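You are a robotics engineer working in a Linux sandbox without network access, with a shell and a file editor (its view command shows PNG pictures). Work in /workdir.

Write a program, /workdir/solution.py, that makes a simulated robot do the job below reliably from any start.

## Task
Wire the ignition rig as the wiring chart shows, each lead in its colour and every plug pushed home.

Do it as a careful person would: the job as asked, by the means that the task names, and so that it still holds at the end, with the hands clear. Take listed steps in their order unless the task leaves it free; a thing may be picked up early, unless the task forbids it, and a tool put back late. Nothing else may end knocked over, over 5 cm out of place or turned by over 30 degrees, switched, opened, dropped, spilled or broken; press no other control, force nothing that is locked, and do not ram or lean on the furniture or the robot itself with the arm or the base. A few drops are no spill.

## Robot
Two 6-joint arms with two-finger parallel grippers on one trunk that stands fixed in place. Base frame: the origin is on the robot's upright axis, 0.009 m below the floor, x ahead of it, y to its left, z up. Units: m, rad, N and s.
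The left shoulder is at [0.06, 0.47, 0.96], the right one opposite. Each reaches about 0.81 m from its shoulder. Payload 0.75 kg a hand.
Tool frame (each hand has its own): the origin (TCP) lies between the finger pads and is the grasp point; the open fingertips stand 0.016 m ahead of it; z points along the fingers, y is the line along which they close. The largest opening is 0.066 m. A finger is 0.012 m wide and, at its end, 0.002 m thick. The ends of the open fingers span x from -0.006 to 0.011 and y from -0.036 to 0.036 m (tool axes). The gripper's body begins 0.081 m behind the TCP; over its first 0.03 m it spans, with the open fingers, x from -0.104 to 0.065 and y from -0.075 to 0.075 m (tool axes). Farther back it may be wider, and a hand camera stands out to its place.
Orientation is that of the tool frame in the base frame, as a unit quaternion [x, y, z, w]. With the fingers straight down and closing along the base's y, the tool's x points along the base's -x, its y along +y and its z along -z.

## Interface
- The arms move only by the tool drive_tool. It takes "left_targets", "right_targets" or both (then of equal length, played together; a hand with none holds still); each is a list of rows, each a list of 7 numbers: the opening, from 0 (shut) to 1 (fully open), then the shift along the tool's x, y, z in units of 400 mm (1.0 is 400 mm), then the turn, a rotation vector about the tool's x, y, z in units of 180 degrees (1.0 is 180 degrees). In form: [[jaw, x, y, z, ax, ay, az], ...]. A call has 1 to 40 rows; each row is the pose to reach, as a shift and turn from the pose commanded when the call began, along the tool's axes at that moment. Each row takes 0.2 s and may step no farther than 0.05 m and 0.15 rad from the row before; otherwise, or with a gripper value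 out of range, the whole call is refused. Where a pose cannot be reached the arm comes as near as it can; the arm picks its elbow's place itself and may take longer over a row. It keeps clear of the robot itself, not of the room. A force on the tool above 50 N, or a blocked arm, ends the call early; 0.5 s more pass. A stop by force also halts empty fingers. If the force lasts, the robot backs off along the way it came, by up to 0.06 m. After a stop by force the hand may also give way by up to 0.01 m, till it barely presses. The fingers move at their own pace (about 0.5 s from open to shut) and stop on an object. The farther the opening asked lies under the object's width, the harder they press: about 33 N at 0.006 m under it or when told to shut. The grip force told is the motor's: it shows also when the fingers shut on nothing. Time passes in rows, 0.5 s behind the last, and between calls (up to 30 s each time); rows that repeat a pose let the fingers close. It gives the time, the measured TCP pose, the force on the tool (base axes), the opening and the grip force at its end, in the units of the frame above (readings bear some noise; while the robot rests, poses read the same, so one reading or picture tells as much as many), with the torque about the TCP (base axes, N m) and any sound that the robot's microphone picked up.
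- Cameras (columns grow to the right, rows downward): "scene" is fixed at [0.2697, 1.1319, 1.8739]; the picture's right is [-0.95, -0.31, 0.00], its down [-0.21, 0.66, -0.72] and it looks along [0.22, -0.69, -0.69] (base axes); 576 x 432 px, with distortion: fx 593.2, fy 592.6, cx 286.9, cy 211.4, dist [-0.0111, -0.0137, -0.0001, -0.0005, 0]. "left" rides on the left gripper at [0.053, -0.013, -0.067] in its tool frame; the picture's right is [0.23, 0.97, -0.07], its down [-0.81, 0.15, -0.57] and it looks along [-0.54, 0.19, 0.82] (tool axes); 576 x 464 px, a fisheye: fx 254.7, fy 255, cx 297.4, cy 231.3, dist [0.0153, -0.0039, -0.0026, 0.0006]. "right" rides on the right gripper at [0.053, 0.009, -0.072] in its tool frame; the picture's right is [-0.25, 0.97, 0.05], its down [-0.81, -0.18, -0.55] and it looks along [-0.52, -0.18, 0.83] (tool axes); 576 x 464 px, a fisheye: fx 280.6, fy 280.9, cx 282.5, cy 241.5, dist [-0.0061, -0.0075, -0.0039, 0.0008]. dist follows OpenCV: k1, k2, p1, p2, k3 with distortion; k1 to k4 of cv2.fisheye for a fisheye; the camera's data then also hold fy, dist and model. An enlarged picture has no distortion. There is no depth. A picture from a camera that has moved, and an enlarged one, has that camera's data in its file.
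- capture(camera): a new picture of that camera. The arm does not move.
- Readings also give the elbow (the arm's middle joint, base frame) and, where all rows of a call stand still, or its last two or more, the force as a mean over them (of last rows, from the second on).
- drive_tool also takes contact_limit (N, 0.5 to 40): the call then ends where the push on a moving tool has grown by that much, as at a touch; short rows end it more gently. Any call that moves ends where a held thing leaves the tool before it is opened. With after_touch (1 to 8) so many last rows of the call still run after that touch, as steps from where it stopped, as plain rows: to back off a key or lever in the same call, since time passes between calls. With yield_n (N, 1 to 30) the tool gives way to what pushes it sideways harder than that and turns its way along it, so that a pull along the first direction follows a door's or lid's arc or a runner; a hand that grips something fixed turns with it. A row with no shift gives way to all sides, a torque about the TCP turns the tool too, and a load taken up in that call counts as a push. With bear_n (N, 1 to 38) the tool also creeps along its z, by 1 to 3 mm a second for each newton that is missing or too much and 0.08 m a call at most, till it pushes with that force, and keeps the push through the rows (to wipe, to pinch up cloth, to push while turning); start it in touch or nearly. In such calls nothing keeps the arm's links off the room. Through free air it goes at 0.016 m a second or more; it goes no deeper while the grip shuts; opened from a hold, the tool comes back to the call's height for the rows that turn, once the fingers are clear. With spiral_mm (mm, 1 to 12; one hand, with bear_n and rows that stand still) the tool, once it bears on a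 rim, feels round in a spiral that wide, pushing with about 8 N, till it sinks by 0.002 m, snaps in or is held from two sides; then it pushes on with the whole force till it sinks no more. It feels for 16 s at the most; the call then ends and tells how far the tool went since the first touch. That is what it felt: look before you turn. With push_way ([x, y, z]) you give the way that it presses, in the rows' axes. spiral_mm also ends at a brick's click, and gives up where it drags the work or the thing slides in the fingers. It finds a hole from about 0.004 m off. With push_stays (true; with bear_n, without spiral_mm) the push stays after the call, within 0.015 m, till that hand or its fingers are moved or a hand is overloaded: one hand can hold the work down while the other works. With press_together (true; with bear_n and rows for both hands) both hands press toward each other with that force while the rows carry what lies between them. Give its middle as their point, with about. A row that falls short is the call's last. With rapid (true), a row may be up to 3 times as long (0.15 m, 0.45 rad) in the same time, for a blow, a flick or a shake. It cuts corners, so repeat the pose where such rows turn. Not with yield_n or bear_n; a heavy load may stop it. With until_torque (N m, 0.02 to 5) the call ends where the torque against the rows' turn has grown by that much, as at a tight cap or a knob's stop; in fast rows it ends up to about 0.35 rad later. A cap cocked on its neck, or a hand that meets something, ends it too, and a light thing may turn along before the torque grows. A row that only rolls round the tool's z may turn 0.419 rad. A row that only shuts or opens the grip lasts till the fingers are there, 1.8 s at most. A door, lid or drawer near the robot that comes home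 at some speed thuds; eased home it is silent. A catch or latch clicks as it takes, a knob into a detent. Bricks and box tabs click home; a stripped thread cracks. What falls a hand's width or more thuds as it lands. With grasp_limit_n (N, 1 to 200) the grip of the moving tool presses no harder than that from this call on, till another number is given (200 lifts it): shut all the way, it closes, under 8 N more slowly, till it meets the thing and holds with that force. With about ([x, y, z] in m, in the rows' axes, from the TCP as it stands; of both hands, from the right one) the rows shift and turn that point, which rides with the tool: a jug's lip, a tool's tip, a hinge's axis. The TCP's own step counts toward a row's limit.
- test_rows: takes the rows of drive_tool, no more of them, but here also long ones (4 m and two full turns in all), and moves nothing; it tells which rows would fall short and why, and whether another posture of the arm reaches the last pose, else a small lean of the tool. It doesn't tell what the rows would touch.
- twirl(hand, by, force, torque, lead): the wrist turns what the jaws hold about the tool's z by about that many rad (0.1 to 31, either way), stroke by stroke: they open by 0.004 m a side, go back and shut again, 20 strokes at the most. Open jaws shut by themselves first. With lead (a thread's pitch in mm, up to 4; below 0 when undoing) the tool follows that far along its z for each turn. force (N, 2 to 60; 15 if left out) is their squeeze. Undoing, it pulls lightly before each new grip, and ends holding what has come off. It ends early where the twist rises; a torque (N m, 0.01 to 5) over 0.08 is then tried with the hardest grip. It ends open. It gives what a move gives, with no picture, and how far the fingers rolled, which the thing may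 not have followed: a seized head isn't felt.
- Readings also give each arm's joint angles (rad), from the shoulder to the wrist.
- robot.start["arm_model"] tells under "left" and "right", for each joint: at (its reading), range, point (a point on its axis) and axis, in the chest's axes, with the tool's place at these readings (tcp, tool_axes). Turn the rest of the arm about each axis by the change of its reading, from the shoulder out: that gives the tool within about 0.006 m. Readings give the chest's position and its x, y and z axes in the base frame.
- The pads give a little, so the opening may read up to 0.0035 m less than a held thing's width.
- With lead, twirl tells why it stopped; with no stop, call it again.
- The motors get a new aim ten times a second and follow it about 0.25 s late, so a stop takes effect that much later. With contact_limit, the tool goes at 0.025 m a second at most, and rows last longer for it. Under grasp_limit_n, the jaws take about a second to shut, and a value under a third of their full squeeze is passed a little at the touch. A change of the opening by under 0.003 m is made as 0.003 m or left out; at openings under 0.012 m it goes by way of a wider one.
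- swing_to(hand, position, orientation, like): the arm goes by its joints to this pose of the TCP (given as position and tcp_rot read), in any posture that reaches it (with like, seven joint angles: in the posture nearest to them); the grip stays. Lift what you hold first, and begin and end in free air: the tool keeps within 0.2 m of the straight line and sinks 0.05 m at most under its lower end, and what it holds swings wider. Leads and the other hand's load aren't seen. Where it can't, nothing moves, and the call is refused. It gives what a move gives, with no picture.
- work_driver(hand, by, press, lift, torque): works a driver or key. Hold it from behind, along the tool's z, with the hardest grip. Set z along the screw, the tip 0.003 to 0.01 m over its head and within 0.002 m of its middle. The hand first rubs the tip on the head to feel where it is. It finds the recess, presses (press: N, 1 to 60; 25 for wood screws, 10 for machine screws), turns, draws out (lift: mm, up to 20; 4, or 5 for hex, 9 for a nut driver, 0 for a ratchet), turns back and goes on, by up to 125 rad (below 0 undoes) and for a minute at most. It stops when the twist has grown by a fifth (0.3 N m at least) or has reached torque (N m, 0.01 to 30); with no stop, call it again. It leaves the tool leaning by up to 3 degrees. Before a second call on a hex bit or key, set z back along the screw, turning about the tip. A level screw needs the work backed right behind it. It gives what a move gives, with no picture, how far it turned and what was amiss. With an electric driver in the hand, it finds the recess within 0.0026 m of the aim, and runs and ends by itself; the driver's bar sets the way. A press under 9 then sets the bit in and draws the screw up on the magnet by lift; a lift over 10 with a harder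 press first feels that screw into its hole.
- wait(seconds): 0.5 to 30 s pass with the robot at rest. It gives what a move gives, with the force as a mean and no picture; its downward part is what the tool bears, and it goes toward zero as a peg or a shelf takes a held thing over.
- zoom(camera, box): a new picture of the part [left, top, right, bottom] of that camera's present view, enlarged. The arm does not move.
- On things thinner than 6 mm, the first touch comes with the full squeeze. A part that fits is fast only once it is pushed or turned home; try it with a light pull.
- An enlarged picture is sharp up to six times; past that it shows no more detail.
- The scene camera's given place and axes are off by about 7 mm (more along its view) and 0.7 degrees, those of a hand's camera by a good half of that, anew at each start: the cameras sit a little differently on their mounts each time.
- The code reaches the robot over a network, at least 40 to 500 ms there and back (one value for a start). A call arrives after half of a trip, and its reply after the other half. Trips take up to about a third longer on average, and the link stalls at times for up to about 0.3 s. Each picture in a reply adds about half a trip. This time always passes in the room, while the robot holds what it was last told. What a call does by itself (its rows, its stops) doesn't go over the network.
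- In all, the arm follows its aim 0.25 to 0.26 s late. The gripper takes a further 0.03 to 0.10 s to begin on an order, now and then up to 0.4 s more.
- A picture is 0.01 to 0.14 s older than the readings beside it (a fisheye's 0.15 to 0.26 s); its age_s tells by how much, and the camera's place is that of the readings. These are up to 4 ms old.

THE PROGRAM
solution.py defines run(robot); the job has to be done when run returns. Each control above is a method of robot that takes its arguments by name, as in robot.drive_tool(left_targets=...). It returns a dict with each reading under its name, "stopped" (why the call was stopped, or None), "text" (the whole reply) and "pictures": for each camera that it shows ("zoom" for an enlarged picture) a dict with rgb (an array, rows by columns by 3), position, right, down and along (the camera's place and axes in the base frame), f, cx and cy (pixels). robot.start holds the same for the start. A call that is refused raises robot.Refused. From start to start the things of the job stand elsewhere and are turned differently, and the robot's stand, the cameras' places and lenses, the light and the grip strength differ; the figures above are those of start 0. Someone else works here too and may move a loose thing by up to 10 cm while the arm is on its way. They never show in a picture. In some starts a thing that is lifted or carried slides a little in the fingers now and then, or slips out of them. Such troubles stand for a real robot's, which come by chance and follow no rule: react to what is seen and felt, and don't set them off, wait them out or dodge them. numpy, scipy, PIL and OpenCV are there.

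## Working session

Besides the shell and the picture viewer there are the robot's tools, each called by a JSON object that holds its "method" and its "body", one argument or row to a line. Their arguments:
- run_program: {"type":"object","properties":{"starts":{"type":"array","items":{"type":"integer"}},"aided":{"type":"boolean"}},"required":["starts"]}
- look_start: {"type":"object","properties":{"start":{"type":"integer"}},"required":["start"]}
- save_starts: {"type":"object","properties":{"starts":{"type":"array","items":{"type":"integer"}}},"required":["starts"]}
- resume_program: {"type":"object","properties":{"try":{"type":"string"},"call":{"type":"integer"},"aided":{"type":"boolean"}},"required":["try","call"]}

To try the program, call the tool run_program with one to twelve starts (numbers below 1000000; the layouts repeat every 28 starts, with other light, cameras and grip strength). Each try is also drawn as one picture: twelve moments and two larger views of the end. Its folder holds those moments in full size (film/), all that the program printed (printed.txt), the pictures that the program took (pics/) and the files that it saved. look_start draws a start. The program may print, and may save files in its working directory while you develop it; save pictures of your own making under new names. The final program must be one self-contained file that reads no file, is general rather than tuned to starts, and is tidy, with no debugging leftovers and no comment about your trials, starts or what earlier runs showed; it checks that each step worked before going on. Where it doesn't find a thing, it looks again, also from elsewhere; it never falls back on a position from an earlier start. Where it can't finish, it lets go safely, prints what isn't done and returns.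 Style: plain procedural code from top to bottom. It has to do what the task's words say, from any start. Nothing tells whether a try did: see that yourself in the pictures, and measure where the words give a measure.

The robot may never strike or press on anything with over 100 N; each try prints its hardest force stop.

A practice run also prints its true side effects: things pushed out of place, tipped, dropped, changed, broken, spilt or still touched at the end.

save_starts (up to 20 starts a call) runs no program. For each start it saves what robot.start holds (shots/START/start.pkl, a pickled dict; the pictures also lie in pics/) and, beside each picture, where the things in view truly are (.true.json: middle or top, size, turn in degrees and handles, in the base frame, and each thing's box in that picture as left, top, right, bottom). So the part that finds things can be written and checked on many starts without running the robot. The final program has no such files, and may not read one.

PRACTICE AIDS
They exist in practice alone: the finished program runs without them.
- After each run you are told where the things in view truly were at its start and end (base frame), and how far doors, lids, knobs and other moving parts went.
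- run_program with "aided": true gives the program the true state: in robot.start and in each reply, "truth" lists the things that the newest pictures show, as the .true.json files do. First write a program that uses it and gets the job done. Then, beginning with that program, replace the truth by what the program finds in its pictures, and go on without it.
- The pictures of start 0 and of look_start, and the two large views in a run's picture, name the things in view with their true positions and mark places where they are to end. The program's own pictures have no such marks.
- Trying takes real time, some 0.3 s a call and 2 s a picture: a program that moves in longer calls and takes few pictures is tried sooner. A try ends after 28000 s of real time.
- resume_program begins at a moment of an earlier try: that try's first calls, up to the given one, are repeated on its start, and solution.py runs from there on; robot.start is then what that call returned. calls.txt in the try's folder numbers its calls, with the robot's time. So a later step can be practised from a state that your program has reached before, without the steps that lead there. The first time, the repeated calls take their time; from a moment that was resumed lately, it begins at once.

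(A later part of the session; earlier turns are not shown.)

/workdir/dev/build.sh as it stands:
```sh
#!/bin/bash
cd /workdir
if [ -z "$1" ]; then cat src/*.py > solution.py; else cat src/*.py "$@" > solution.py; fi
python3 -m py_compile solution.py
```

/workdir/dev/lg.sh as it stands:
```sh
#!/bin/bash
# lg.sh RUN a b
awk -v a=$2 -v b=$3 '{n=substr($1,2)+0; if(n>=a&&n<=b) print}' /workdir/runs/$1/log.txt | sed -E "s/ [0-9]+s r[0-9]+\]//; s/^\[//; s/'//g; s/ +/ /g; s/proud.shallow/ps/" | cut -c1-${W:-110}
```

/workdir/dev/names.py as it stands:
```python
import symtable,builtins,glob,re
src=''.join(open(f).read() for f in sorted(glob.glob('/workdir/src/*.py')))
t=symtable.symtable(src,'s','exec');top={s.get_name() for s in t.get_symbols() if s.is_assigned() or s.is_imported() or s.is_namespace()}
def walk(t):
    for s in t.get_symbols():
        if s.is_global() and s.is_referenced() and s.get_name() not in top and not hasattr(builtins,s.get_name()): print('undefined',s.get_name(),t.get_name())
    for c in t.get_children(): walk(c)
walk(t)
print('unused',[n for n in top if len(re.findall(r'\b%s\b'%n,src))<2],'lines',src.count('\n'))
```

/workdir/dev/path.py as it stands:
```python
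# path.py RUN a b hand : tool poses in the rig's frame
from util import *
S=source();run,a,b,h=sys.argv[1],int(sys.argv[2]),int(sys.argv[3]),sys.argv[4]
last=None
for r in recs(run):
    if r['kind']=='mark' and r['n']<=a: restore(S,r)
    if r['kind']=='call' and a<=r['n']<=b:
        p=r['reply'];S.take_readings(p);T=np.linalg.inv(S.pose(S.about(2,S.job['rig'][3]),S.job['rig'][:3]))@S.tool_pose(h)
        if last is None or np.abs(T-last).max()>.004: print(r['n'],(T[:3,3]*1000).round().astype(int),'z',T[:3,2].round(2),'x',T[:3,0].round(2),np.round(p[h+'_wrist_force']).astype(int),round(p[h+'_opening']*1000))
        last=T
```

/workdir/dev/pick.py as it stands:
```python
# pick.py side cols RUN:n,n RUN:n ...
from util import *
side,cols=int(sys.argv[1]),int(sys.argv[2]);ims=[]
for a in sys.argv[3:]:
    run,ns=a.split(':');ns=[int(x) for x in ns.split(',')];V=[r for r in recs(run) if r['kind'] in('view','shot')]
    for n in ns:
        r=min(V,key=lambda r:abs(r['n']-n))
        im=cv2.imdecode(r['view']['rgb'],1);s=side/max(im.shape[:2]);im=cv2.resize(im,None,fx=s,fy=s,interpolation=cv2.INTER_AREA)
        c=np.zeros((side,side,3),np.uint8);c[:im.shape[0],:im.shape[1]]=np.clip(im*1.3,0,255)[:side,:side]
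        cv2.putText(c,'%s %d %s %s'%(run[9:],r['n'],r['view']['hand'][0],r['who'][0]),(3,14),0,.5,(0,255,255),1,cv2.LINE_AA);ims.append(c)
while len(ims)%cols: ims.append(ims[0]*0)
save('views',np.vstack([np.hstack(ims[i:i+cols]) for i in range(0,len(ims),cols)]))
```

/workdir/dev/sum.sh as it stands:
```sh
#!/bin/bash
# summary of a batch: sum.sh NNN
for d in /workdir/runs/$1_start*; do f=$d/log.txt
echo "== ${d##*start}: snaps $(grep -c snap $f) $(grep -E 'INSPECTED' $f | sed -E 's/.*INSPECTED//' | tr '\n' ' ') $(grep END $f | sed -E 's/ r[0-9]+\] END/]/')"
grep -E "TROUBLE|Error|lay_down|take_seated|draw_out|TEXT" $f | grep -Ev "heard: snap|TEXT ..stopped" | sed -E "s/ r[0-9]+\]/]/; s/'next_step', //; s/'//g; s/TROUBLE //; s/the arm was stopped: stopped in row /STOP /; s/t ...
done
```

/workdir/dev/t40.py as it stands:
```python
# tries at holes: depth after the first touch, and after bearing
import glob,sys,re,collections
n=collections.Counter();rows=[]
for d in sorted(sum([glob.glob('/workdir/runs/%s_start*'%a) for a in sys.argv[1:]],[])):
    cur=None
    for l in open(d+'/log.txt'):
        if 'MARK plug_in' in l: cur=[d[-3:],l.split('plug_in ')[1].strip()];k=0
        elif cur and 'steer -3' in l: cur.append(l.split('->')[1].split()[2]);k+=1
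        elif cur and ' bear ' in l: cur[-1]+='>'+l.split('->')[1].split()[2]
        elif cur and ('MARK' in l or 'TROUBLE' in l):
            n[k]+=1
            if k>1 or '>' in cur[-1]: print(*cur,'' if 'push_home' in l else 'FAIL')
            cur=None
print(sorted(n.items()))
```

View /workdir/v/views.png

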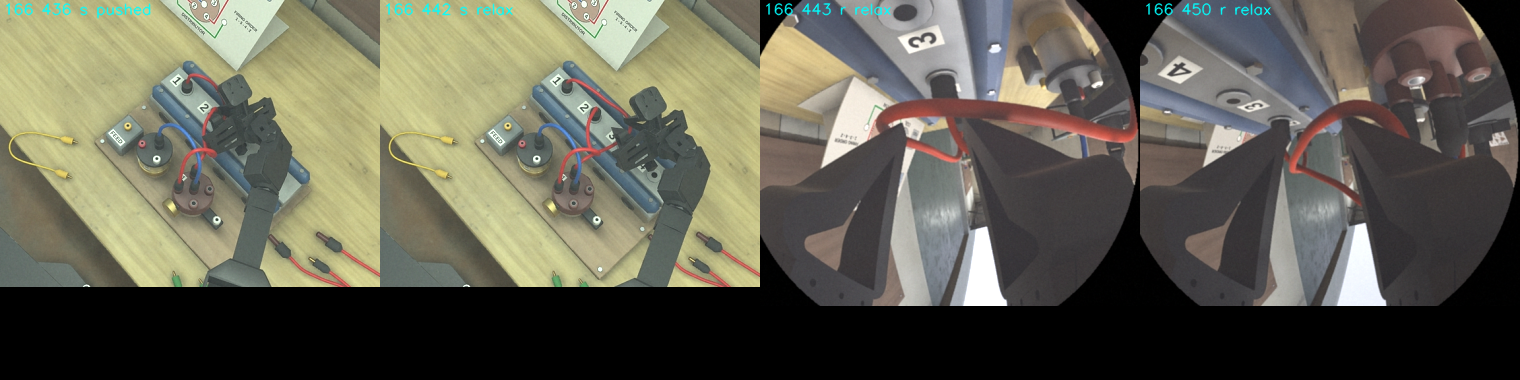

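```bash
cd /workdir/dev; python names.py; grep -n "refit\|plugs_near\|colour_of" t5.py | cut -c1-200; (timeout 500 python t5.py 11,26 2>&1 | tail -12 | cut -c1-200) & (timeout 500 python t5.py 17,22 2>&1 | tail -12 | cut -c1-200); wait
```

```text
unused ['run'] lines 2340
26:def plugs_near(v,kind,colour,near):
28:S.plugs_near=plugs_near;S.at_rest=lambda h,p,r:p
29:S.refit=lambda v,p,*a:p;S.refit_freely=lambda v,p:p;S.colour_of=lambda *a:None
 green: pick_up R[bullet 8](3); take_han L(6); bring_bo L(9); <9>bring_on R(1); <30>
 yellow: pick_up L[bullet 6](3); hand_ove R(6); hand_ove L(6); take_han R(6); bring_bo R(8); <-33>bring_on L(2); <-37>
START 26

 red: pick_up L[long 11](2); take_han R(10); bring_bo R(3); <-37>bring_on L(1); <-113>
 blue: pick_up R[short 8](6); take_han L(8); bring_bo R(5); <37>bring_on L(2); <-61>
 red: pick_up L[short 5](2); lay_down L(4); pick_up L[long pin 8](3); take_han R(6); bring_bo R(3); <46>hand_ove R(8); bring_on R(2); <63>
 red: pick_up R[long 8](3); hand_ove L(8); take_han R(8); bring_bo R(4); <-25>hand_ove R(7); bring_on R(4); <1>
 red: pick_up R[long 11](2); hand_ove L(9); take_han R(8); bring_bo R(5); <-16>hand_ove R(11); bring_on R(2); <-29>
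 green: pick_up R[bullet 8](3); take_han L(9); bring_bo L(2); <2>bring_on R(2); <24>
 yellow: pick_up L[bullet 8](2); take_han R(8); bring_bo R(1); <59>bring_on L(2); <15>
MOVES [417] twist [ 37.  50.  66. 113.] cpu 124.17789054
 green: pick_up R[bullet 8](3); take_han L(6); bring_bo L(7); <22>bring_on R(2); <22>
 yellow: pick_up L[bullet 8](3); take_han R(9); bring_bo R(2); <41>bring_on L(2); <51>
START 22

 red: pick_up R[long pin 8](3); hand_ove L(7); take_han R(4); bring_bo R(4); <-36>bring_on L(1); <-101>
 red: pick_up R[short 4](3); lay_down R(4); pick_up R[long pin 8](3); take_han L(9); bring_bo L(5); <2>hand_ove L(6); bring_on L(1); <98>
 red: pick_up L[long 8](3); hand_ove R(9); take_han L(6); bring_bo L(6); <87>hand_ove L(11); bring_on L(3); <12>
 blue: pick_up L[short 9](3); hand_ove R(7); take_han L(9); bring_bo L(8); <-104>hand_ove L(7); bring_on L(2); <92>
 red: pick_up L[long 9](3); hand_ove R(10); take_han L(7); bring_bo L(7); <69>hand_ove L(7); bring_on L(4); <90>
 yellow: pick_up L[bullet 8](4); hand_ove R(6); take_han L(6); bring_bo L(4); <67>hand_ove L(8); bring_on L(5); <-12>
 green: pick_up R[bullet 8](2); take_han L(7); bring_bo L(3); <25>bring_on R(2); <52>
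MOVES [457] twist [ 37.  68.  94. 104.] cpu 131.655523058
```

```bash
cd /workdir; dev/build.sh dev/dbg.py; cp -r src dev/src_026; python -c "import solution"
```

```text
(no output)
```

{"method": "run_program", "body": {
  "starts": [185,187,188,189,192,193,195,190,179,176,177,169]
}}

```text
start 185: the program ran to its end; ended at 1717 s after 814 calls; force stops 0; side effects: none; picture: runs/026_start185/film.png
truly, at the start (base frame, m): red plug lead middle [0.567, 0.297, 0.747]; short black plug middle [0.529, 0.181, 0.75], turned 65.0 degrees; long black plug middle [0.653, 0.206, 0.753], turned 137.0 degrees; red plug lead middle [0.473, 0.35, 0.747]; short black plug middle [0.423, 0.254, 0.75], turned 106.0 degrees; long black plug middle [0.471, 0.234, 0.753], turned 30.0 degrees; red plug lead middle [0.452, -0.45, 0.747]; short black plug middle [0.438, -0.349, 0.75], turned 19.0 degrees; long black plug middle [0.465, -0.335, 0.753], turned 140.0 degrees; red plug lead middle [0.58, -0.481, 0.747]; short black plug middle [0.554, -0.376, 0.75], turned 63.0 degrees; long black plug middle [0.606, -0.369, 0.753], turned 138.0 degrees; blue coil lead middle [0.266, -0.022, 0.747]; short black plug middle [0.278, 0.122, 0.75], turned 37.0 degrees; short black plug middle [0.245, -0.166, 0.75], turned -179.0 degrees; yellow wire middle [0.316, 0.317, 0.745]
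truly, at the end (base frame, m): red plug lead middle [0.465, -0.07, 0.964]; short black plug middle [0.375, -0.1, 0.889], turned 163.0 degrees; long black plug middle [0.551, -0.027, 0.856], turned 89.0 degrees; red plug lead middle [0.478, -0.012, 0.963]; short black plug middle [0.421, -0.099, 0.89], turned 37.0 degrees; long black plug middle [0.55, 0.064, 0.855], turned 106.0 degrees; red plug lead middle [0.482, -0.145, 0.946]; short black plug middle [0.375, -0.146, 0.889], turned 140.0 degrees; long black plug middle [0.553, -0.211, 0.855], turned 29.0 degrees; red plug lead middle [0.494, -0.158, 0.969]; short black plug middle [0.421, -0.146, 0.889], turned 61.0 degrees; long black plug middle [0.552, -0.119, 0.856], turned 150.0 degrees; blue coil lead middle [0.419, -0.066, 0.971]; short black plug middle [0.409, 0.0, 0.899], turned -89.0 degrees; short black plug middle [0.398, -0.123, 0.897], turned -166.0 degrees; yellow wire middle [0.428, 0.044, 0.919]

start 187: the program ran to its end; ended at 2997 s after 1103 calls; force stops 0; side effects: none; picture: runs/026_start187/film.png
truly, at the start (base frame, m): red plug lead middle [0.544, 0.505, 0.743]; short black plug middle [0.526, 0.398, 0.746], turned 124.0 degrees; long black plug middle [0.578, 0.395, 0.749], turned 50.0 degrees; red plug lead middle [0.397, 0.56, 0.743]; short black plug middle [0.413, 0.451, 0.746], turned 117.0 degrees; long black plug middle [0.485, 0.479, 0.749], turned 149.0 degrees; red plug lead middle [0.523, -0.336, 0.743]; short black plug middle [0.441, -0.252, 0.746], turned 164.0 degrees; long black plug middle [0.551, -0.214, 0.749], turned 43.0 degrees; red plug lead middle [0.707, -0.238, 0.743]; short black plug middle [0.628, -0.165, 0.746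], turned 98.0 degrees; long black plug middle [0.667, -0.13, 0.749], turned 169.0 degrees; blue coil lead middle [0.306, 0.115, 0.742]; short black plug middle [0.289, 0.26, 0.746], turned 36.0 degrees; short black plug middle [0.327, -0.029, 0.746], turned 172.0 degrees; yellow wire middle [0.292, 0.409, 0.741]
truly, at the end (base frame, m): red plug lead middle [0.474, 0.169, 0.956]; short black plug middle [0.425, 0.086, 0.882], turned 38.0 degrees; long black plug middle [0.545, 0.253, 0.849], turned 106.0 degrees; red plug lead middle [0.487, 0.115, 0.953]; short black plug middle [0.38, 0.084, 0.882], turned 58.0 degrees; long black plug middle [0.55, 0.163, 0.849], turned -129.0 degrees; red plug lead middle [0.499, 0.045, 0.968]; short black plug middle [0.428, 0.041, 0.882], turned 83.0 degrees; long black plug middle [0.555, 0.073, 0.85], turned 99.0 degrees; red plug lead middle [0.469, -0.007, 0.949]; short black plug middle [0.383, 0.039, 0.882], turned 58.0 degrees; long black plug middle [0.56, -0.017, 0.849], turned 50.0 degrees; blue coil lead middle [0.407, 0.121, 0.968]; short black plug middle [0.41, 0.183, 0.893], turned -80.0 degrees; short black plug middle [0.404, 0.062, 0.888], turned -16.0 degrees; yellow wire middle [0.415, 0.227, 0.878]

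start 188: the program ran to its end; ended at 2034 s after 843 calls; force stops 0; side effects: none; picture: runs/026_start188/film.png
truly, at the start (base frame, m): red plug lead middle [0.699, 0.347, 0.743]; short black plug middle [0.658, 0.248, 0.747], turned 112.0 degrees; long black plug middle [0.708, 0.232, 0.749], turned 41.0 degrees; red plug lead middle [0.544, 0.332, 0.743]; short black plug middle [0.55, 0.225, 0.747], turned 136.0 degrees; long black plug middle [0.602, 0.233, 0.749], turned 66.0 degrees; red plug lead middle [0.421, -0.336, 0.743]; short black plug middle [0.394, -0.23, 0.747], turned 96.0 degrees; long black plug middle [0.462, -0.228, 0.749], turned 94.0 degrees; red plug lead middle [0.511, -0.398, 0.743]; short black plug middle [0.531, -0.291, 0.747], turned 69.0 degrees; long black plug middle [0.598, -0.319, 0.749], turned 22.0 degrees; blue coil lead middle [0.301, 0.037, 0.743]; short black plug middle [0.343, 0.175, 0.747], turned 51.0 degrees; short black plug middle [0.276, -0.104, 0.747], turned 177.0 degrees; yellow wire middle [0.46, 0.344, 0.742]
truly, at the end (base frame, m): red plug lead middle [0.52, 0.063, 0.946]; short black plug middle [0.459, -0.013, 0.879], turned -78.0 degrees; long black plug middle [0.613, 0.112, 0.848], turned 145.0 degrees; red plug lead middle [0.497, 0.032, 0.935]; short black plug middle [0.416, -0.004, 0.879], turned -73.0 degrees; long black plug middle [0.595, 0.027, 0.846], turned 111.0 degrees; red plug lead middle [0.513, -0.079, 0.962]; short black plug middle [0.45, -0.056, 0.878], turned 65.0 degrees; long black plug middle [0.577, -0.059, 0.847], turned 120.0 degrees; red plug lead middle [0.506, -0.071, 0.942]; short black plug middle [0.407, -0.047, 0.878], turned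 75.0 degrees; long black plug middle [0.559, -0.144, 0.846], turned -4.0 degrees; blue coil lead middle [0.459, 0.027, 0.963]; short black plug middle [0.469, 0.082, 0.889], turned -90.0 degrees; short black plug middle [0.433, -0.03, 0.885], turned -144.0 degrees; yellow wire middle [0.473, 0.138, 0.933]

start 189: the program ran to its end; ended at 1658 s after 787 calls; force stops 0; side effects: none; picture: runs/026_start189/film.png
truly, at the start (base frame, m): red plug lead middle [0.603, 0.293, 0.742]; short black plug middle [0.526, 0.213, 0.745], turned 36.0 degrees; long black plug middle [0.585, 0.182, 0.747], turned -17.0 degrees; red plug lead middle [0.458, 0.362, 0.742]; short black plug middle [0.435, 0.254, 0.745], turned 58.0 degrees; long black plug middle [0.512, 0.26, 0.747], turned 88.0 degrees; red plug lead middle [0.275, -0.396, 0.742]; short black plug middle [0.332, -0.309, 0.745], turned 1.0 degrees; long black plug middle [0.374, -0.338, 0.747], turned 118.0 degrees; red plug lead middle [0.478, -0.386, 0.742]; short black plug middle [0.434, -0.289, 0.745], turned 78.0 degrees; long black plug middle [0.484, -0.272, 0.747], turned 138.0 degrees; blue coil lead middle [0.239, -0.033, 0.742]; short black plug middle [0.287, 0.103, 0.745], turned 20.0 degrees; short black plug middle [0.194, -0.17, 0.745], turned 136.0 degrees; yellow wire middle [0.325, 0.234, 0.74]
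truly, at the end (base frame, m): red plug lead middle [0.437, -0.047, 0.937]; short black plug middle [0.355, -0.04, 0.872], turned -10.0 degrees; long black plug middle [0.526, 0.001, 0.841], turned 54.0 degrees; red plug lead middle [0.456, 0.03, 0.949]; short black plug middle [0.397, -0.046, 0.873], turned -44.0 degrees; long black plug middle [0.538, 0.084, 0.841], turned 96.0 degrees; red plug lead middle [0.41, -0.151, 0.889]; short black plug middle [0.349, -0.082, 0.873], turned 6.0 degrees; long black plug middle [0.501, -0.166, 0.842], turned 71.0 degrees; red plug lead middle [0.449, -0.128, 0.926]; short black plug middle [0.391, -0.088, 0.873], turned -33.0 degrees; long black plug middle [0.513, -0.083, 0.843], turned 55.0 degrees; blue coil lead middle [0.391, -0.007, 0.956]; short black plug middle [0.401, 0.046, 0.882], turned -6.0 degrees; short black plug middle [0.373, -0.064, 0.878], turned -161.0 degrees; yellow wire middle [0.426, 0.094, 0.911]

start 192: the program ran to its end; ended at 1838 s after 885 calls; force stops 0; side effects: none; picture: runs/026_start192/film.png
truly, at the start (base frame, m): red plug lead middle [0.576, 0.26, 0.746]; short black plug middle [0.568, 0.154, 0.749], turned 130.0 degrees; long black plug middle [0.621, 0.156, 0.752], turned 62.0 degrees; red plug lead middle [0.456, 0.281, 0.746]; short black plug middle [0.412, 0.179, 0.749], turned 67.0 degrees; long black plug middle [0.498, 0.169, 0.752], turned 29.0 degrees; red plug lead middle [0.355, -0.45, 0.746]; short black plug middle [0.356, -0.344, 0.749], turned 51.0 degrees; long black plug middle [0.408, -0.349, 0.752], turned 115.0 degrees; red plug lead middle [0.541, -0.433, 0.746]; short black plug middle [0.486, -0.334, 0.749], turned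 126.0 degrees; long black plug middle [0.571, -0.32, 0.752], turned 140.0 degrees; blue coil lead middle [0.322, 0.052, 0.746]; short black plug middle [0.304, 0.196, 0.749], turned 142.0 degrees; short black plug middle [0.321, -0.092, 0.749], turned 66.0 degrees; yellow wire middle [0.356, 0.297, 0.744]
truly, at the end (base frame, m): red plug lead middle [0.463, -0.03, 0.955]; short black plug middle [0.379, -0.076, 0.879], turned 161.0 degrees; long black plug middle [0.552, -0.033, 0.847], turned 48.0 degrees; red plug lead middle [0.482, -0.01, 0.95]; short black plug middle [0.422, -0.082, 0.879], turned 2.0 degrees; long black plug middle [0.564, 0.052, 0.847], turned 105.0 degrees; red plug lead middle [0.474, -0.128, 0.935]; short black plug middle [0.373, -0.118, 0.879], turned 121.0 degrees; long black plug middle [0.529, -0.203, 0.847], turned 40.0 degrees; red plug lead middle [0.481, -0.145, 0.962]; short black plug middle [0.416, -0.124, 0.879], turned 20.0 degrees; long black plug middle [0.541, -0.118, 0.848], turned 150.0 degrees; blue coil lead middle [0.421, -0.044, 0.962]; short black plug middle [0.425, 0.012, 0.889], turned -8.0 degrees; short black plug middle [0.397, -0.1, 0.885], turned -143.0 degrees; yellow wire middle [0.385, 0.059, 0.871]

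start 193: the program ran to its end; ended at 1929 s after 901 calls; force stops 0; side effects: none; picture: runs/026_start193/film.png
truly, at the start (base frame, m): red plug lead middle [0.643, 0.327, 0.742]; short black plug middle [0.571, 0.245, 0.745], turned 46.0 degrees; long black plug middle [0.638, 0.21, 0.747], turned 122.0 degrees; red plug lead middle [0.436, 0.347, 0.742]; short black plug middle [0.397, 0.236, 0.745], turned 54.0 degrees; long black plug middle [0.52, 0.256, 0.747], turned 48.0 degrees; red plug lead middle [0.493, -0.4, 0.742]; short black plug middle [0.447, -0.296, 0.745], turned 115.0 degrees; long black plug middle [0.5, -0.297, 0.747], turned 167.0 degrees; red plug lead middle [0.558, -0.37, 0.747]; short black plug middle [0.616, -0.28, 0.746], turned 160.0 degrees; long black plug middle [0.651, -0.31, 0.748], turned 138.0 degrees; blue coil lead middle [0.291, -0.076, 0.742]; short black plug middle [0.311, 0.066, 0.745], turned -15.0 degrees; short black plug middle [0.298, -0.218, 0.745], turned -165.0 degrees; yellow wire middle [0.336, 0.214, 0.745]
truly, at the end (base frame, m): red plug lead middle [0.532, 0.022, 0.949]; short black plug middle [0.458, -0.042, 0.87], turned -56.0 degrees; long black plug middle [0.586, 0.095, 0.839], turned -155.0 degrees; red plug lead middle [0.492, 0.002, 0.948]; short black plug middle [0.417, -0.04, 0.87], turned -88.0 degrees; long black plug middle [0.58, 0.013, 0.839], turned 88.0 degrees; red plug lead middle [0.543, -0.093, 0.93]; short black plug middle [0.455, -0.084, 0.87], turned 49.0 degrees; long black plug middle [0.575, -0.069, 0.84], turned 136.0 degrees; red plug lead middle [0.513, -0.089, 0.932]; short black plug middle [0.414, -0.081, 0.869], turned 102.0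 degrees; long black plug middle [0.569, -0.151, 0.84], turned 12.0 degrees; blue coil lead middle [0.449, -0.007, 0.953]; short black plug middle [0.455, 0.047, 0.879], turned -8.0 degrees; short black plug middle [0.436, -0.062, 0.875], turned -159.0 degrees; yellow wire middle [0.481, 0.095, 0.904]

start 195: the program ran to its end; ended at 2450 s after 1112 calls; force stops 0; side effects: none; picture: runs/026_start195/film.png
truly, at the start (base frame, m): red plug lead middle [0.692, 0.298, 0.735]; short black plug middle [0.625, 0.216, 0.738], turned 93.0 degrees; long black plug middle [0.669, 0.188, 0.741], turned 28.0 degrees; red plug lead middle [0.648, 0.349, 0.738]; short black plug middle [0.544, 0.322, 0.738], turned 122.0 degrees; long black plug middle [0.577, 0.256, 0.741], turned 152.0 degrees; red plug lead middle [0.43, -0.447, 0.735]; short black plug middle [0.396, -0.355, 0.738], turned 10.0 degrees; long black plug middle [0.428, -0.331, 0.741], turned 36.0 degrees; red plug lead middle [0.516, -0.381, 0.735]; short black plug middle [0.583, -0.294, 0.738], turned 74.0 degrees; long black plug middle [0.637, -0.373, 0.741], turned 41.0 degrees; blue coil lead middle [0.327, 0.033, 0.735]; short black plug middle [0.367, 0.156, 0.739], turned -40.0 degrees; short black plug middle [0.275, -0.09, 0.739], turned 164.0 degrees; yellow wire middle [0.419, 0.326, 0.734]
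truly, at the end (base frame, m): red plug lead middle [0.578, -0.023, 0.924]; short black plug middle [0.476, -0.063, 0.862], turned 18.0 degrees; long black plug middle [0.621, 0.054, 0.832], turned -137.0 degrees; red plug lead middle [0.512, -0.047, 0.864]; short black plug middle [0.436, -0.054, 0.862], turned -10.0 degrees; long black plug middle [0.604, -0.026, 0.833], turned 25.0 degrees; red plug lead middle [0.52, -0.066, 0.933]; short black plug middle [0.466, -0.103, 0.863], turned 101.0 degrees; long black plug middle [0.586, -0.106, 0.832], turned 25.0 degrees; red plug lead middle [0.521, -0.112, 0.92]; short black plug middle [0.427, -0.094, 0.862], turned 73.0 degrees; long black plug middle [0.569, -0.186, 0.832], turned 17.0 degrees; blue coil lead middle [0.485, -0.036, 0.942]; short black plug middle [0.451, -0.079, 0.868], turned 62.0 degrees; short black plug middle [0.486, 0.026, 0.871], turned 96.0 degrees; yellow wire middle [0.521, 0.067, 0.893]

start 190: the program ran to its end; ended at 2464 s after 1012 calls; force stops 0; side effects: none; picture: runs/026_start190/film.png
truly, at the start (base frame, m): red plug lead middle [0.494, 0.491, 0.745]; short black plug middle [0.508, 0.383, 0.748], turned 42.0 degrees; long black plug middle [0.607, 0.429, 0.75], turned 155.0 degrees; red plug lead middle [0.363, 0.534, 0.745]; short black plug middle [0.338, 0.434, 0.748], turned 127.0 degrees; long black plug middle [0.357, 0.424, 0.75], turned 13.0 degrees; red plug lead middle [0.553, -0.246, 0.745]; short black plug middle [0.471, -0.177, 0.748], turned 102.0 degrees; long black plug middle [0.509, -0.141, 0.75], turned 166.0 degrees; red plug lead middle [0.703, -0.197, 0.745]; short black plug middle [0.611, -0.114, 0.748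], turned -175.0 degrees; long black plug middle [0.758, -0.079, 0.75], turned 28.0 degrees; blue coil lead middle [0.266, 0.097, 0.745]; short black plug middle [0.286, 0.239, 0.748], turned -2.0 degrees; short black plug middle [0.263, -0.041, 0.748], turned -159.0 degrees; yellow wire middle [0.265, 0.429, 0.743]
truly, at the end (base frame, m): red plug lead middle [0.466, 0.16, 0.962]; short black plug middle [0.391, 0.103, 0.878], turned -148.0 degrees; long black plug middle [0.538, 0.206, 0.846], turned -72.0 degrees; red plug lead middle [0.488, 0.191, 0.897]; short black plug middle [0.433, 0.113, 0.879], turned 121.0 degrees; long black plug middle [0.518, 0.289, 0.846], turned 154.0 degrees; red plug lead middle [0.49, 0.114, 0.961]; short black plug middle [0.443, 0.071, 0.878], turned -140.0 degrees; long black plug middle [0.558, 0.122, 0.846], turned 122.0 degrees; red plug lead middle [0.484, 0.034, 0.949]; short black plug middle [0.401, 0.061, 0.879], turned -148.0 degrees; long black plug middle [0.578, 0.038, 0.846], turned 61.0 degrees; blue coil lead middle [0.421, 0.142, 0.96]; short black plug middle [0.403, 0.201, 0.888], turned -62.0 degrees; short black plug middle [0.417, 0.087, 0.884], turned 96.0 degrees; yellow wire middle [0.38, 0.266, 0.932]

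start 179: the program ran to its end; ended at 2182 s after 860 calls; force stops 0; side effects: none; picture: runs/026_start179/film.png
truly, at the start (base frame, m): red plug lead middle [0.501, 0.287, 0.749]; short black plug middle [0.445, 0.182, 0.752], turned -36.0 degrees; long black plug middle [0.563, 0.181, 0.755], turned 65.0 degrees; red plug lead middle [0.273, 0.243, 0.751]; short black plug middle [0.355, 0.173, 0.753], turned 40.0 degrees; long black plug middle [0.382, 0.212, 0.755], turned 62.0 degrees; red plug lead middle [0.436, -0.451, 0.749]; short black plug middle [0.406, -0.331, 0.752], turned 132.0 degrees; long black plug middle [0.547, -0.384, 0.755], turned 29.0 degrees; red plug lead middle [0.668, -0.397, 0.749]; short black plug middle [0.598, -0.311, 0.752], turned 135.0 degrees; long black plug middle [0.665, -0.282, 0.755], turned 74.0 degrees; blue coil lead middle [0.259, -0.111, 0.749]; short black plug middle [0.197, 0.017, 0.752], turned 0.0 degrees; short black plug middle [0.336, -0.233, 0.752], turned -128.0 degrees; yellow wire middle [0.233, 0.203, 0.748]
truly, at the end (base frame, m): red plug lead middle [0.461, -0.019, 0.958]; short black plug middle [0.417, -0.107, 0.882], turned 74.0 degrees; long black plug middle [0.511, 0.063, 0.85], turned 99.0 degrees; red plug lead middle [0.439, -0.051, 0.958]; short black plug middle [0.375, -0.115, 0.882], turned -116.0 degrees; long black plug middle [0.526, -0.021, 0.85], turned 106.0 degrees; red plug lead middle [0.49, -0.143, 0.967]; short black plug middle [0.424, -0.15, 0.882], turned 25.0 degrees; long black plug middle [0.541, -0.105, 0.85], turned 135.0 degrees; red plug lead middle [0.47, -0.194, 0.959]; short black plug middle [0.382, -0.157, 0.882],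 turned 53.0 degrees; long black plug middle [0.556, -0.19, 0.85], turned 118.0 degrees; blue coil lead middle [0.396, -0.078, 0.966]; short black plug middle [0.391, -0.018, 0.892], turned -34.0 degrees; short black plug middle [0.399, -0.132, 0.888], turned -66.0 degrees; yellow wire middle [0.353, 0.042, 0.937]

start 176: the program ran to its end; ended at 1878 s after 871 calls; force stops 0; side effects: none; picture: runs/026_start176/film.png
truly, at the start (base frame, m): red plug lead middle [0.665, 0.304, 0.738]; short black plug middle [0.651, 0.219, 0.74], turned -10.0 degrees; long black plug middle [0.664, 0.183, 0.742], turned 87.0 degrees; red plug lead middle [0.603, 0.33, 0.738]; short black plug middle [0.508, 0.282, 0.739], turned 124.0 degrees; long black plug middle [0.541, 0.232, 0.742], turned 48.0 degrees; red plug lead middle [0.441, -0.471, 0.738]; short black plug middle [0.368, -0.392, 0.739], turned 41.0 degrees; long black plug middle [0.416, -0.358, 0.742], turned -64.0 degrees; red plug lead middle [0.482, -0.46, 0.738]; short black plug middle [0.488, -0.351, 0.74], turned -3.0 degrees; long black plug middle [0.537, -0.362, 0.742], turned -35.0 degrees; blue coil lead middle [0.307, -0.027, 0.736]; short black plug middle [0.285, 0.116, 0.739], turned 76.0 degrees; short black plug middle [0.312, -0.172, 0.739], turned 78.0 degrees; yellow wire middle [0.368, 0.218, 0.735]
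truly, at the end (base frame, m): red plug lead middle [0.513, 0.001, 0.948]; short black plug middle [0.446, -0.065, 0.869], turned -117.0 degrees; long black plug middle [0.591, 0.066, 0.838], turned -66.0 degrees; red plug lead middle [0.502, -0.035, 0.952]; short black plug middle [0.403, -0.059, 0.869], turned -48.0 degrees; long black plug middle [0.578, -0.019, 0.839], turned -148.0 degrees; red plug lead middle [0.503, -0.122, 0.955]; short black plug middle [0.439, -0.108, 0.869], turned 23.0 degrees; long black plug middle [0.564, -0.104, 0.838], turned 130.0 degrees; red plug lead middle [0.499, -0.118, 0.925]; short black plug middle [0.397, -0.101, 0.869], turned 75.0 degrees; long black plug middle [0.551, -0.189, 0.838], turned -6.0 degrees; blue coil lead middle [0.439, -0.029, 0.954]; short black plug middle [0.451, 0.028, 0.879], turned -60.0 degrees; short black plug middle [0.421, -0.084, 0.875], turned -120.0 degrees; yellow wire middle [0.478, 0.068, 0.902]

start 177: the program ran to its end; ended at 1663 s after 789 calls; force stops 0; side effects: none; picture: runs/026_start177/film.png
truly, at the start (base frame, m): red plug lead middle [0.484, 0.387, 0.744]; short black plug middle [0.467, 0.284, 0.749], turned -140.0 degrees; long black plug middle [0.526, 0.28, 0.748], turned 85.0 degrees; red plug lead middle [0.441, 0.347, 0.745]; short black plug middle [0.384, 0.256, 0.746], turned -18.0 degrees; long black plug middle [0.429, 0.238, 0.748], turned 57.0 degrees; red plug lead middle [0.465, -0.407, 0.743]; short black plug middle [0.434, -0.308, 0.746], turned 100.0 degrees; long black plug middle [0.488, -0.296, 0.748], turned 76.0 degrees; red plug lead middle [0.727, -0.314, 0.743]; short black plug middle [0.692, -0.218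, 0.746], turned 44.0 degrees; long black plug middle [0.729, -0.202, 0.748], turned 94.0 degrees; blue coil lead middle [0.285, -0.026, 0.743]; short black plug middle [0.311, 0.115, 0.746], turned -16.0 degrees; short black plug middle [0.268, -0.167, 0.746], turned 174.0 degrees; yellow wire middle [0.294, 0.281, 0.742]
truly, at the end (base frame, m): red plug lead middle [0.463, 0.015, 0.942]; short black plug middle [0.406, -0.044, 0.867], turned 5.0 degrees; long black plug middle [0.545, 0.046, 0.837], turned 105.0 degrees; red plug lead middle [0.477, 0.049, 0.945]; short black plug middle [0.445, -0.037, 0.867], turned 17.0 degrees; long black plug middle [0.529, 0.124, 0.837], turned 98.0 degrees; red plug lead middle [0.513, -0.065, 0.953]; short black plug middle [0.453, -0.076, 0.867], turned -33.0 degrees; long black plug middle [0.561, -0.032, 0.837], turned 152.0 degrees; red plug lead middle [0.494, -0.114, 0.948]; short black plug middle [0.414, -0.084, 0.867], turned -35.0 degrees; long black plug middle [0.576, -0.11, 0.837], turned 144.0 degrees; blue coil lead middle [0.427, -0.009, 0.95]; short black plug middle [0.419, 0.046, 0.876], turned -9.0 degrees; short black plug middle [0.429, -0.06, 0.872], turned -173.0 degrees; yellow wire middle [0.385, 0.102, 0.922]

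start 169: the program ran to its end; ended at 2673 s after 1341 calls; force stops 5, the hardest at 65 N; side effects: ig lead1 b is still touched; picture: runs/026_start169/film.png
truly, at the start (base frame, m): red plug lead middle [0.597, 0.514, 0.754]; short black plug middle [0.553, 0.416, 0.758], turned 81.0 degrees; long black plug middle [0.603, 0.4, 0.76], turned 41.0 degrees; red plug lead middle [0.531, 0.48, 0.759]; short black plug middle [0.436, 0.435, 0.758], turned 130.0 degrees; long black plug middle [0.447, 0.409, 0.76], turned 175.0 degrees; red plug lead middle [0.578, -0.251, 0.758]; short black plug middle [0.48, -0.213, 0.757], turned 43.0 degrees; long black plug middle [0.498, -0.171, 0.76], turned -30.0 degrees; red plug lead middle [0.641, -0.251, 0.754]; short black plug middle [0.637, -0.144, 0.757], turned 79.0 degrees; long black plug middle [0.689, -0.148, 0.76], turned 119.0 degrees; blue coil lead middle [0.362, 0.04, 0.754]; short black plug middle [0.322, 0.178, 0.757], turned -160.0 degrees; short black plug middle [0.392, -0.101, 0.757], turned 142.0 degrees; yellow wire middle [0.248, 0.28, 0.751]
truly, at the end (base frame, m): red plug lead middle [0.487, 0.137, 0.99]; short black plug middle [0.443, 0.065, 0.888], turned -114.0 degrees; long black plug middle [0.583, 0.178, 0.936], turned 121.0 degrees; red plug lead middle [0.563, 0.138, 0.896]; short black plug middle [0.486, 0.071, 0.888], turned 147.0 degrees; long black plug middle [0.59, 0.237, 0.856], turned -145.0 degrees; red plug lead middle [0.536, 0.074, 0.96]; short black plug middle [0.491, 0.028, 0.889], turned -88.0 degrees; long black plug middle [0.611, 0.066, 0.856], turned 147.0 degrees; red plug lead middle [0.551, 0.031, 0.944]; short black plug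 middle [0.448, 0.022, 0.888], turned 108.0 degrees; long black plug middle [0.621, -0.02, 0.856], turned -14.0 degrees; blue coil lead middle [0.467, 0.104, 0.972]; short black plug middle [0.465, 0.163, 0.898], turned -55.0 degrees; short black plug middle [0.467, 0.047, 0.894], turned 134.0 degrees; yellow wire middle [0.432, 0.233, 0.941]
Another way out is tried: the arm was stopped in row 5 (left hand): the force on the tool passed its limit at 50 N (the readings are from after the stop); the commanded pose is now the measured one.
Another way out is tried: the arm was stopped in row 5 (left hand): the force on the tool passed its limit at 50 N (the readings are from after the stop); the commanded pose is now the measured one.
Another way out is tried: the arm was stopped in row 5 (left hand): the force on the tool passed its limit at 58 N (the readings are from after the stop); the commanded pose is now the measured one.
Another way out is tried: no clear way was found for the arms.
```

```bash
cd /workdir && N=9 W=130 dev/sum.sh 026; cd dev; python t40.py 026 | awk 'gsub(/>/,">")>1 || /\[/'
```

```text
== 169: snaps 14  14 {'cylinder 2'}  [1341 2673s] real 6002 cpu 343
[505 1066s] the plug does not go home in the cylinder 2 [plug_in, seat]
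[510 1073s] MARK draw_out left cylinder 2
[550 1152s] the plug does not go home in the cylinder 2 [plug_in, seat]
[555 1159s] MARK draw_out left cylinder 2
[597 1242s] the plug does not go home in the cylinder 2 [plug_in, seat]
[602 1249s] MARK draw_out left cylinder 2
[647 1333s] the plug does not go home in the cylinder 2 [plug_in, seat]
[652 1340s] MARK draw_out left cylinder 2
[699 1427s] the arm was stopped in row 6 (left hand):  50 N  [follow, move, send, send]
== 176: snaps 14  14 set()  [871 1878s] real 3347 cpu 196
== 177: snaps 14  14 set()  [789 1663s] real 2905 cpu 186
[438 914s] MARK lay_down right
== 179: snaps 14  14 set()  [860 2182s] real 3580 cpu 253
[733 1867s] the hanging plug is not seen [take_hanging, see_hanging]
== 185: snaps 14  14 set()  [814 1717s] real 3073 cpu 207
[228 457s] MARK lay_down left
== 187: snaps 14  14 set()  [1103 2997s] real 4926 cpu 391
[364 1065s] the hanging plug is not seen [take_hanging, see_hanging]
[579 1650s] the right hand did not get hold of its plug [pick_up, close_on]
[584 1661s] TEXT ["right hand out of reach, approached as far as the arm can: row 1 (row 1: the arm cant take that pose from this 
[606 1711s] a plug could not be gripped deeply enough [pick_up]
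[634 1782s] MARK lay_down right
[848 2372s] the left hand does not see the plug that it is to take [take_hanging, take]
== 188: snaps 14  14 set()  [843 2034s] real 3450 cpu 168
[466 1155s] MARK lay_down right
== 189: snaps 14  14 set()  [787 1658s] real 3151 cpu 203
== 190: snaps 14  14 set()  [1011 2464s] real 4191 cpu 211
[403 1005s] MARK lay_down right
[530 1299s] MARK lay_down left
[534 1324s] TEXT ["left hand out of reach, approached as far as the arm can: row 29 (row 29: the arm would meet the robots body; s
[537 1324s] it found no way there; nothing moved [lay_down, travel_to_best, follow, move, send, send, relax, swing, f, call]
[542 1334s] MARK lay_down left
[559 1415s] the left arm fell short [find_plug, follow_rig, watch, travel_to_best, follow, move]
== 192: snaps 14  14 set()  [885 1838s] real 3150 cpu 198
[266 555s] MARK lay_down left
== 193: snaps 14  14 set()  [901 1929s] real 3526 cpu 197
== 195: snaps 14  14 set()  [1112 2449s] real 4471 cpu 239
[195 436s] a plug could not be gripped deeply enough [pick_up]
[222 483s] the left arm fell short [pick_up, move_to, move]
[292 665s] there is no room to take the hanging plug [take_hanging, best_of]
[702 1567s] MARK lay_down right
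169 left cylinder 2 1.8>-1.1>-0.6 -1.5>-1.8 
176 right centre tower -0.9>-1.3>-4.7 
187 right centre tower -1.4>-1.6>-3.3 
187 right near right tower -1.3>-1.2>-3.4 
187 right points -1.1>-1.7>-2.6 
188 left coil minus -0.9>-1.6>-2.8 
189 right cylinder 2 -1.4>-1.6>-7.8 
189 right near right tower -1.1>-1.6>-7.3 
189 left coil minus -0.8>-1.2>-6.5 
190 right centre tower -1.5>-1.7>-5.4 
190 right points 0.1>0.2>0.2 -0.2>-0.1>-0.1 0.4>0.4>0.4 -1.2>-1.9 
193 right points -1.0>-1.0>-2.3 
195 right far left tower 0.5>-0.9>-2.8 
195 right centre tower -1.0>-1.0>-1.5 -1.2>-1.6>-0.4 -0.5>-0.4>-2.3 
195 right coil plus -1.7>-1.7>-1.8 -1.5>-2.1 
[(1, 170), (2, 2), (3, 1), (4, 1)]
```

```bash
cd /workdir/dev; grep PLAN ../runs/026_start169/log.txt | head -1 | cut -c1-330; W=100 ./lg.sh 026_start169 452 506 | grep -Ev "steer [1-6]\." | awk '!/hold/ || NR%4==0'; python path.py 026_start169 501 502 left; python path.py 025_start144 479 480 left; python pick.py 380 4 026_start169:462,502,505 025_start144:483
```

```text
[40 97s r97] PLAN red r:far right tower 65, l:cylinder 3 48 | red l:far left tower 65, l:cylinder 1 48 | blue r:centre tower 72, l:coil tower 65 | red l:near left tower 65, l:cylinder 2 48 | red r:near right tower 72, r:cylinder 4 48 | yellow l:coil plus 65, l:feed 65 | green l:coil minus 65, r:points 65
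453 twist -19
453 MARK plug_in left cylinder 2
454 steer 8.0 -> 1.4 0.2 10.6 F -10.8 4.8 2.2
455 hold left 0.89 37.0 0.0 31.7 phi 52.2 long open 20.2 bite 14.0 ps 17.1 0.7
456 mouth -0.2 -0.6 0.0 7 True
460 steer -3.0 -> 0.8 -2.5 1.8 F -0.4 -1.4 6.9
461 bear 1.5 -> -1.4 -2.8 -1.1 F -5.5 2.4 5.9 tilt 0.4 0.2
463 bear 2 -> -2.2 -3.0 -0.6 F -3.0 0.4 8.8 tilt 0.3 -0.1
464 steer 8.0 -> 0.4 0.1 8.5 F 6.9 -1.3 -3.1
466 mouth -0.8 -0.8 -0.2 6 True
473 steer -3.0 -> -0.4 -0.8 -1.5 F -4.9 -0.2 7.1
474 bear 1.5 -> 0.6 -1.7 -1.8 F 2.7 -0.3 9.6 tilt 0.1 -0.3
474 MARK push_home left cylinder 2
475 bear 7 -> 0.2 1.5 -2.6 F 1.8 -0.8 14.1 tilt 0.3 0.0
476 hold left 0.88 37.2 -0.1 31.3 phi 52.7 long open 20.2 bite 14.0 ps 17.1 0.7
477 bear 9 -> -0.0 1.8 -2.8 F -3.8 1.6 16.6 tilt 0.0 -0.1
479 bear 11 -> 0.2 2.0 -3.1 F 0.0 0.8 18.0 tilt 0.1 0.0
480 hold left 0.88 37.3 -0.1 31.2 phi 52.8 long open 20.2 bite 14.0 ps 17.1 0.7
481 bear 13 -> -0.2 2.4 -9.5 F 2.1 -1.5 15.4 tilt 0.1 0.5
483 bear 13 -> 0.0 0.9 -19.8 F 2.2 -3.6 14.4 tilt 0.1 0.7
484 hold left 0.76 36.9 -0.2 31.8 phi 51.9 long open 20.2 bite 14.1 ps 17.1 0.6
485 bear 13 -> 0.1 0.2 -22.7 F -2.1 -0.1 19.2 tilt 0.3 0.3
487 bear 13 -> 0.1 0.1 -23.4 F -7.0 2.7 19.8 tilt 0.3 0.1
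488 hold left 0.71 36.6 -0.4 32.0 phi 51.3 long open 20.2 bite 14.1 ps 17.0 0.6
489 bear 15 -> 0.0 0.1 -23.4 F -5.7 0.3 22.9 tilt 0.4 -0.0
491 bear 17 -> 0.1 0.2 -23.3 F -7.5 1.3 23.6 tilt 0.3 0.1
492 hold left 0.69 36.3 -0.5 32.2 phi 50.9 long open 20.2 bite 14.1 ps 17.0 0.6
493 bear 19 -> -0.2 0.2 -23.2 F -7.1 0.7 26.2 tilt 0.3 0.1
495 bear 21 -> -0.1 0.1 -23.1 F -1.4 0.5 27.8 tilt 0.4 0.0
496 hold left 0.68 36.2 -0.5 32.3 phi 50.7 long open 20.2 bite 14.1 ps 16.9 0.5
497 bear 25 -> 0.0 -0.0 -23.1 F -0.2 -1.2 30.9 tilt 0.4 -0.1
499 bear 29 -> 0.1 0.1 -23.1 F -5.0 0.3 33.2 tilt 0.3 0.1
500 hold left 0.72 36.2 -0.5 32.4 phi 50.5 long open 20.2 bite 14.1 ps 16.9 0.5
501 bear 33 -> -0.1 0.1 -23.2 F -8.0 1.8 38.1 tilt 0.3 -0.1
504 bear 0 -> 0.1 -0.0 0.3 F -1.6 1.7 6.9 tilt 0.1 0.1
505 TROUBLE the plug does not go home in the cylinder 2 [next_step, plug_in, seat]
505 MARK recover 
501 [ -1  45 131] z [ 0.22 -0.74 -0.63] x [-0.16  0.61 -0.77] [-8  2 38] 20
479 [ -1  44 132] z [ 0.25 -0.61 -0.75] x [-0.21  0.72 -0.66] [-8  3 37] 22
```

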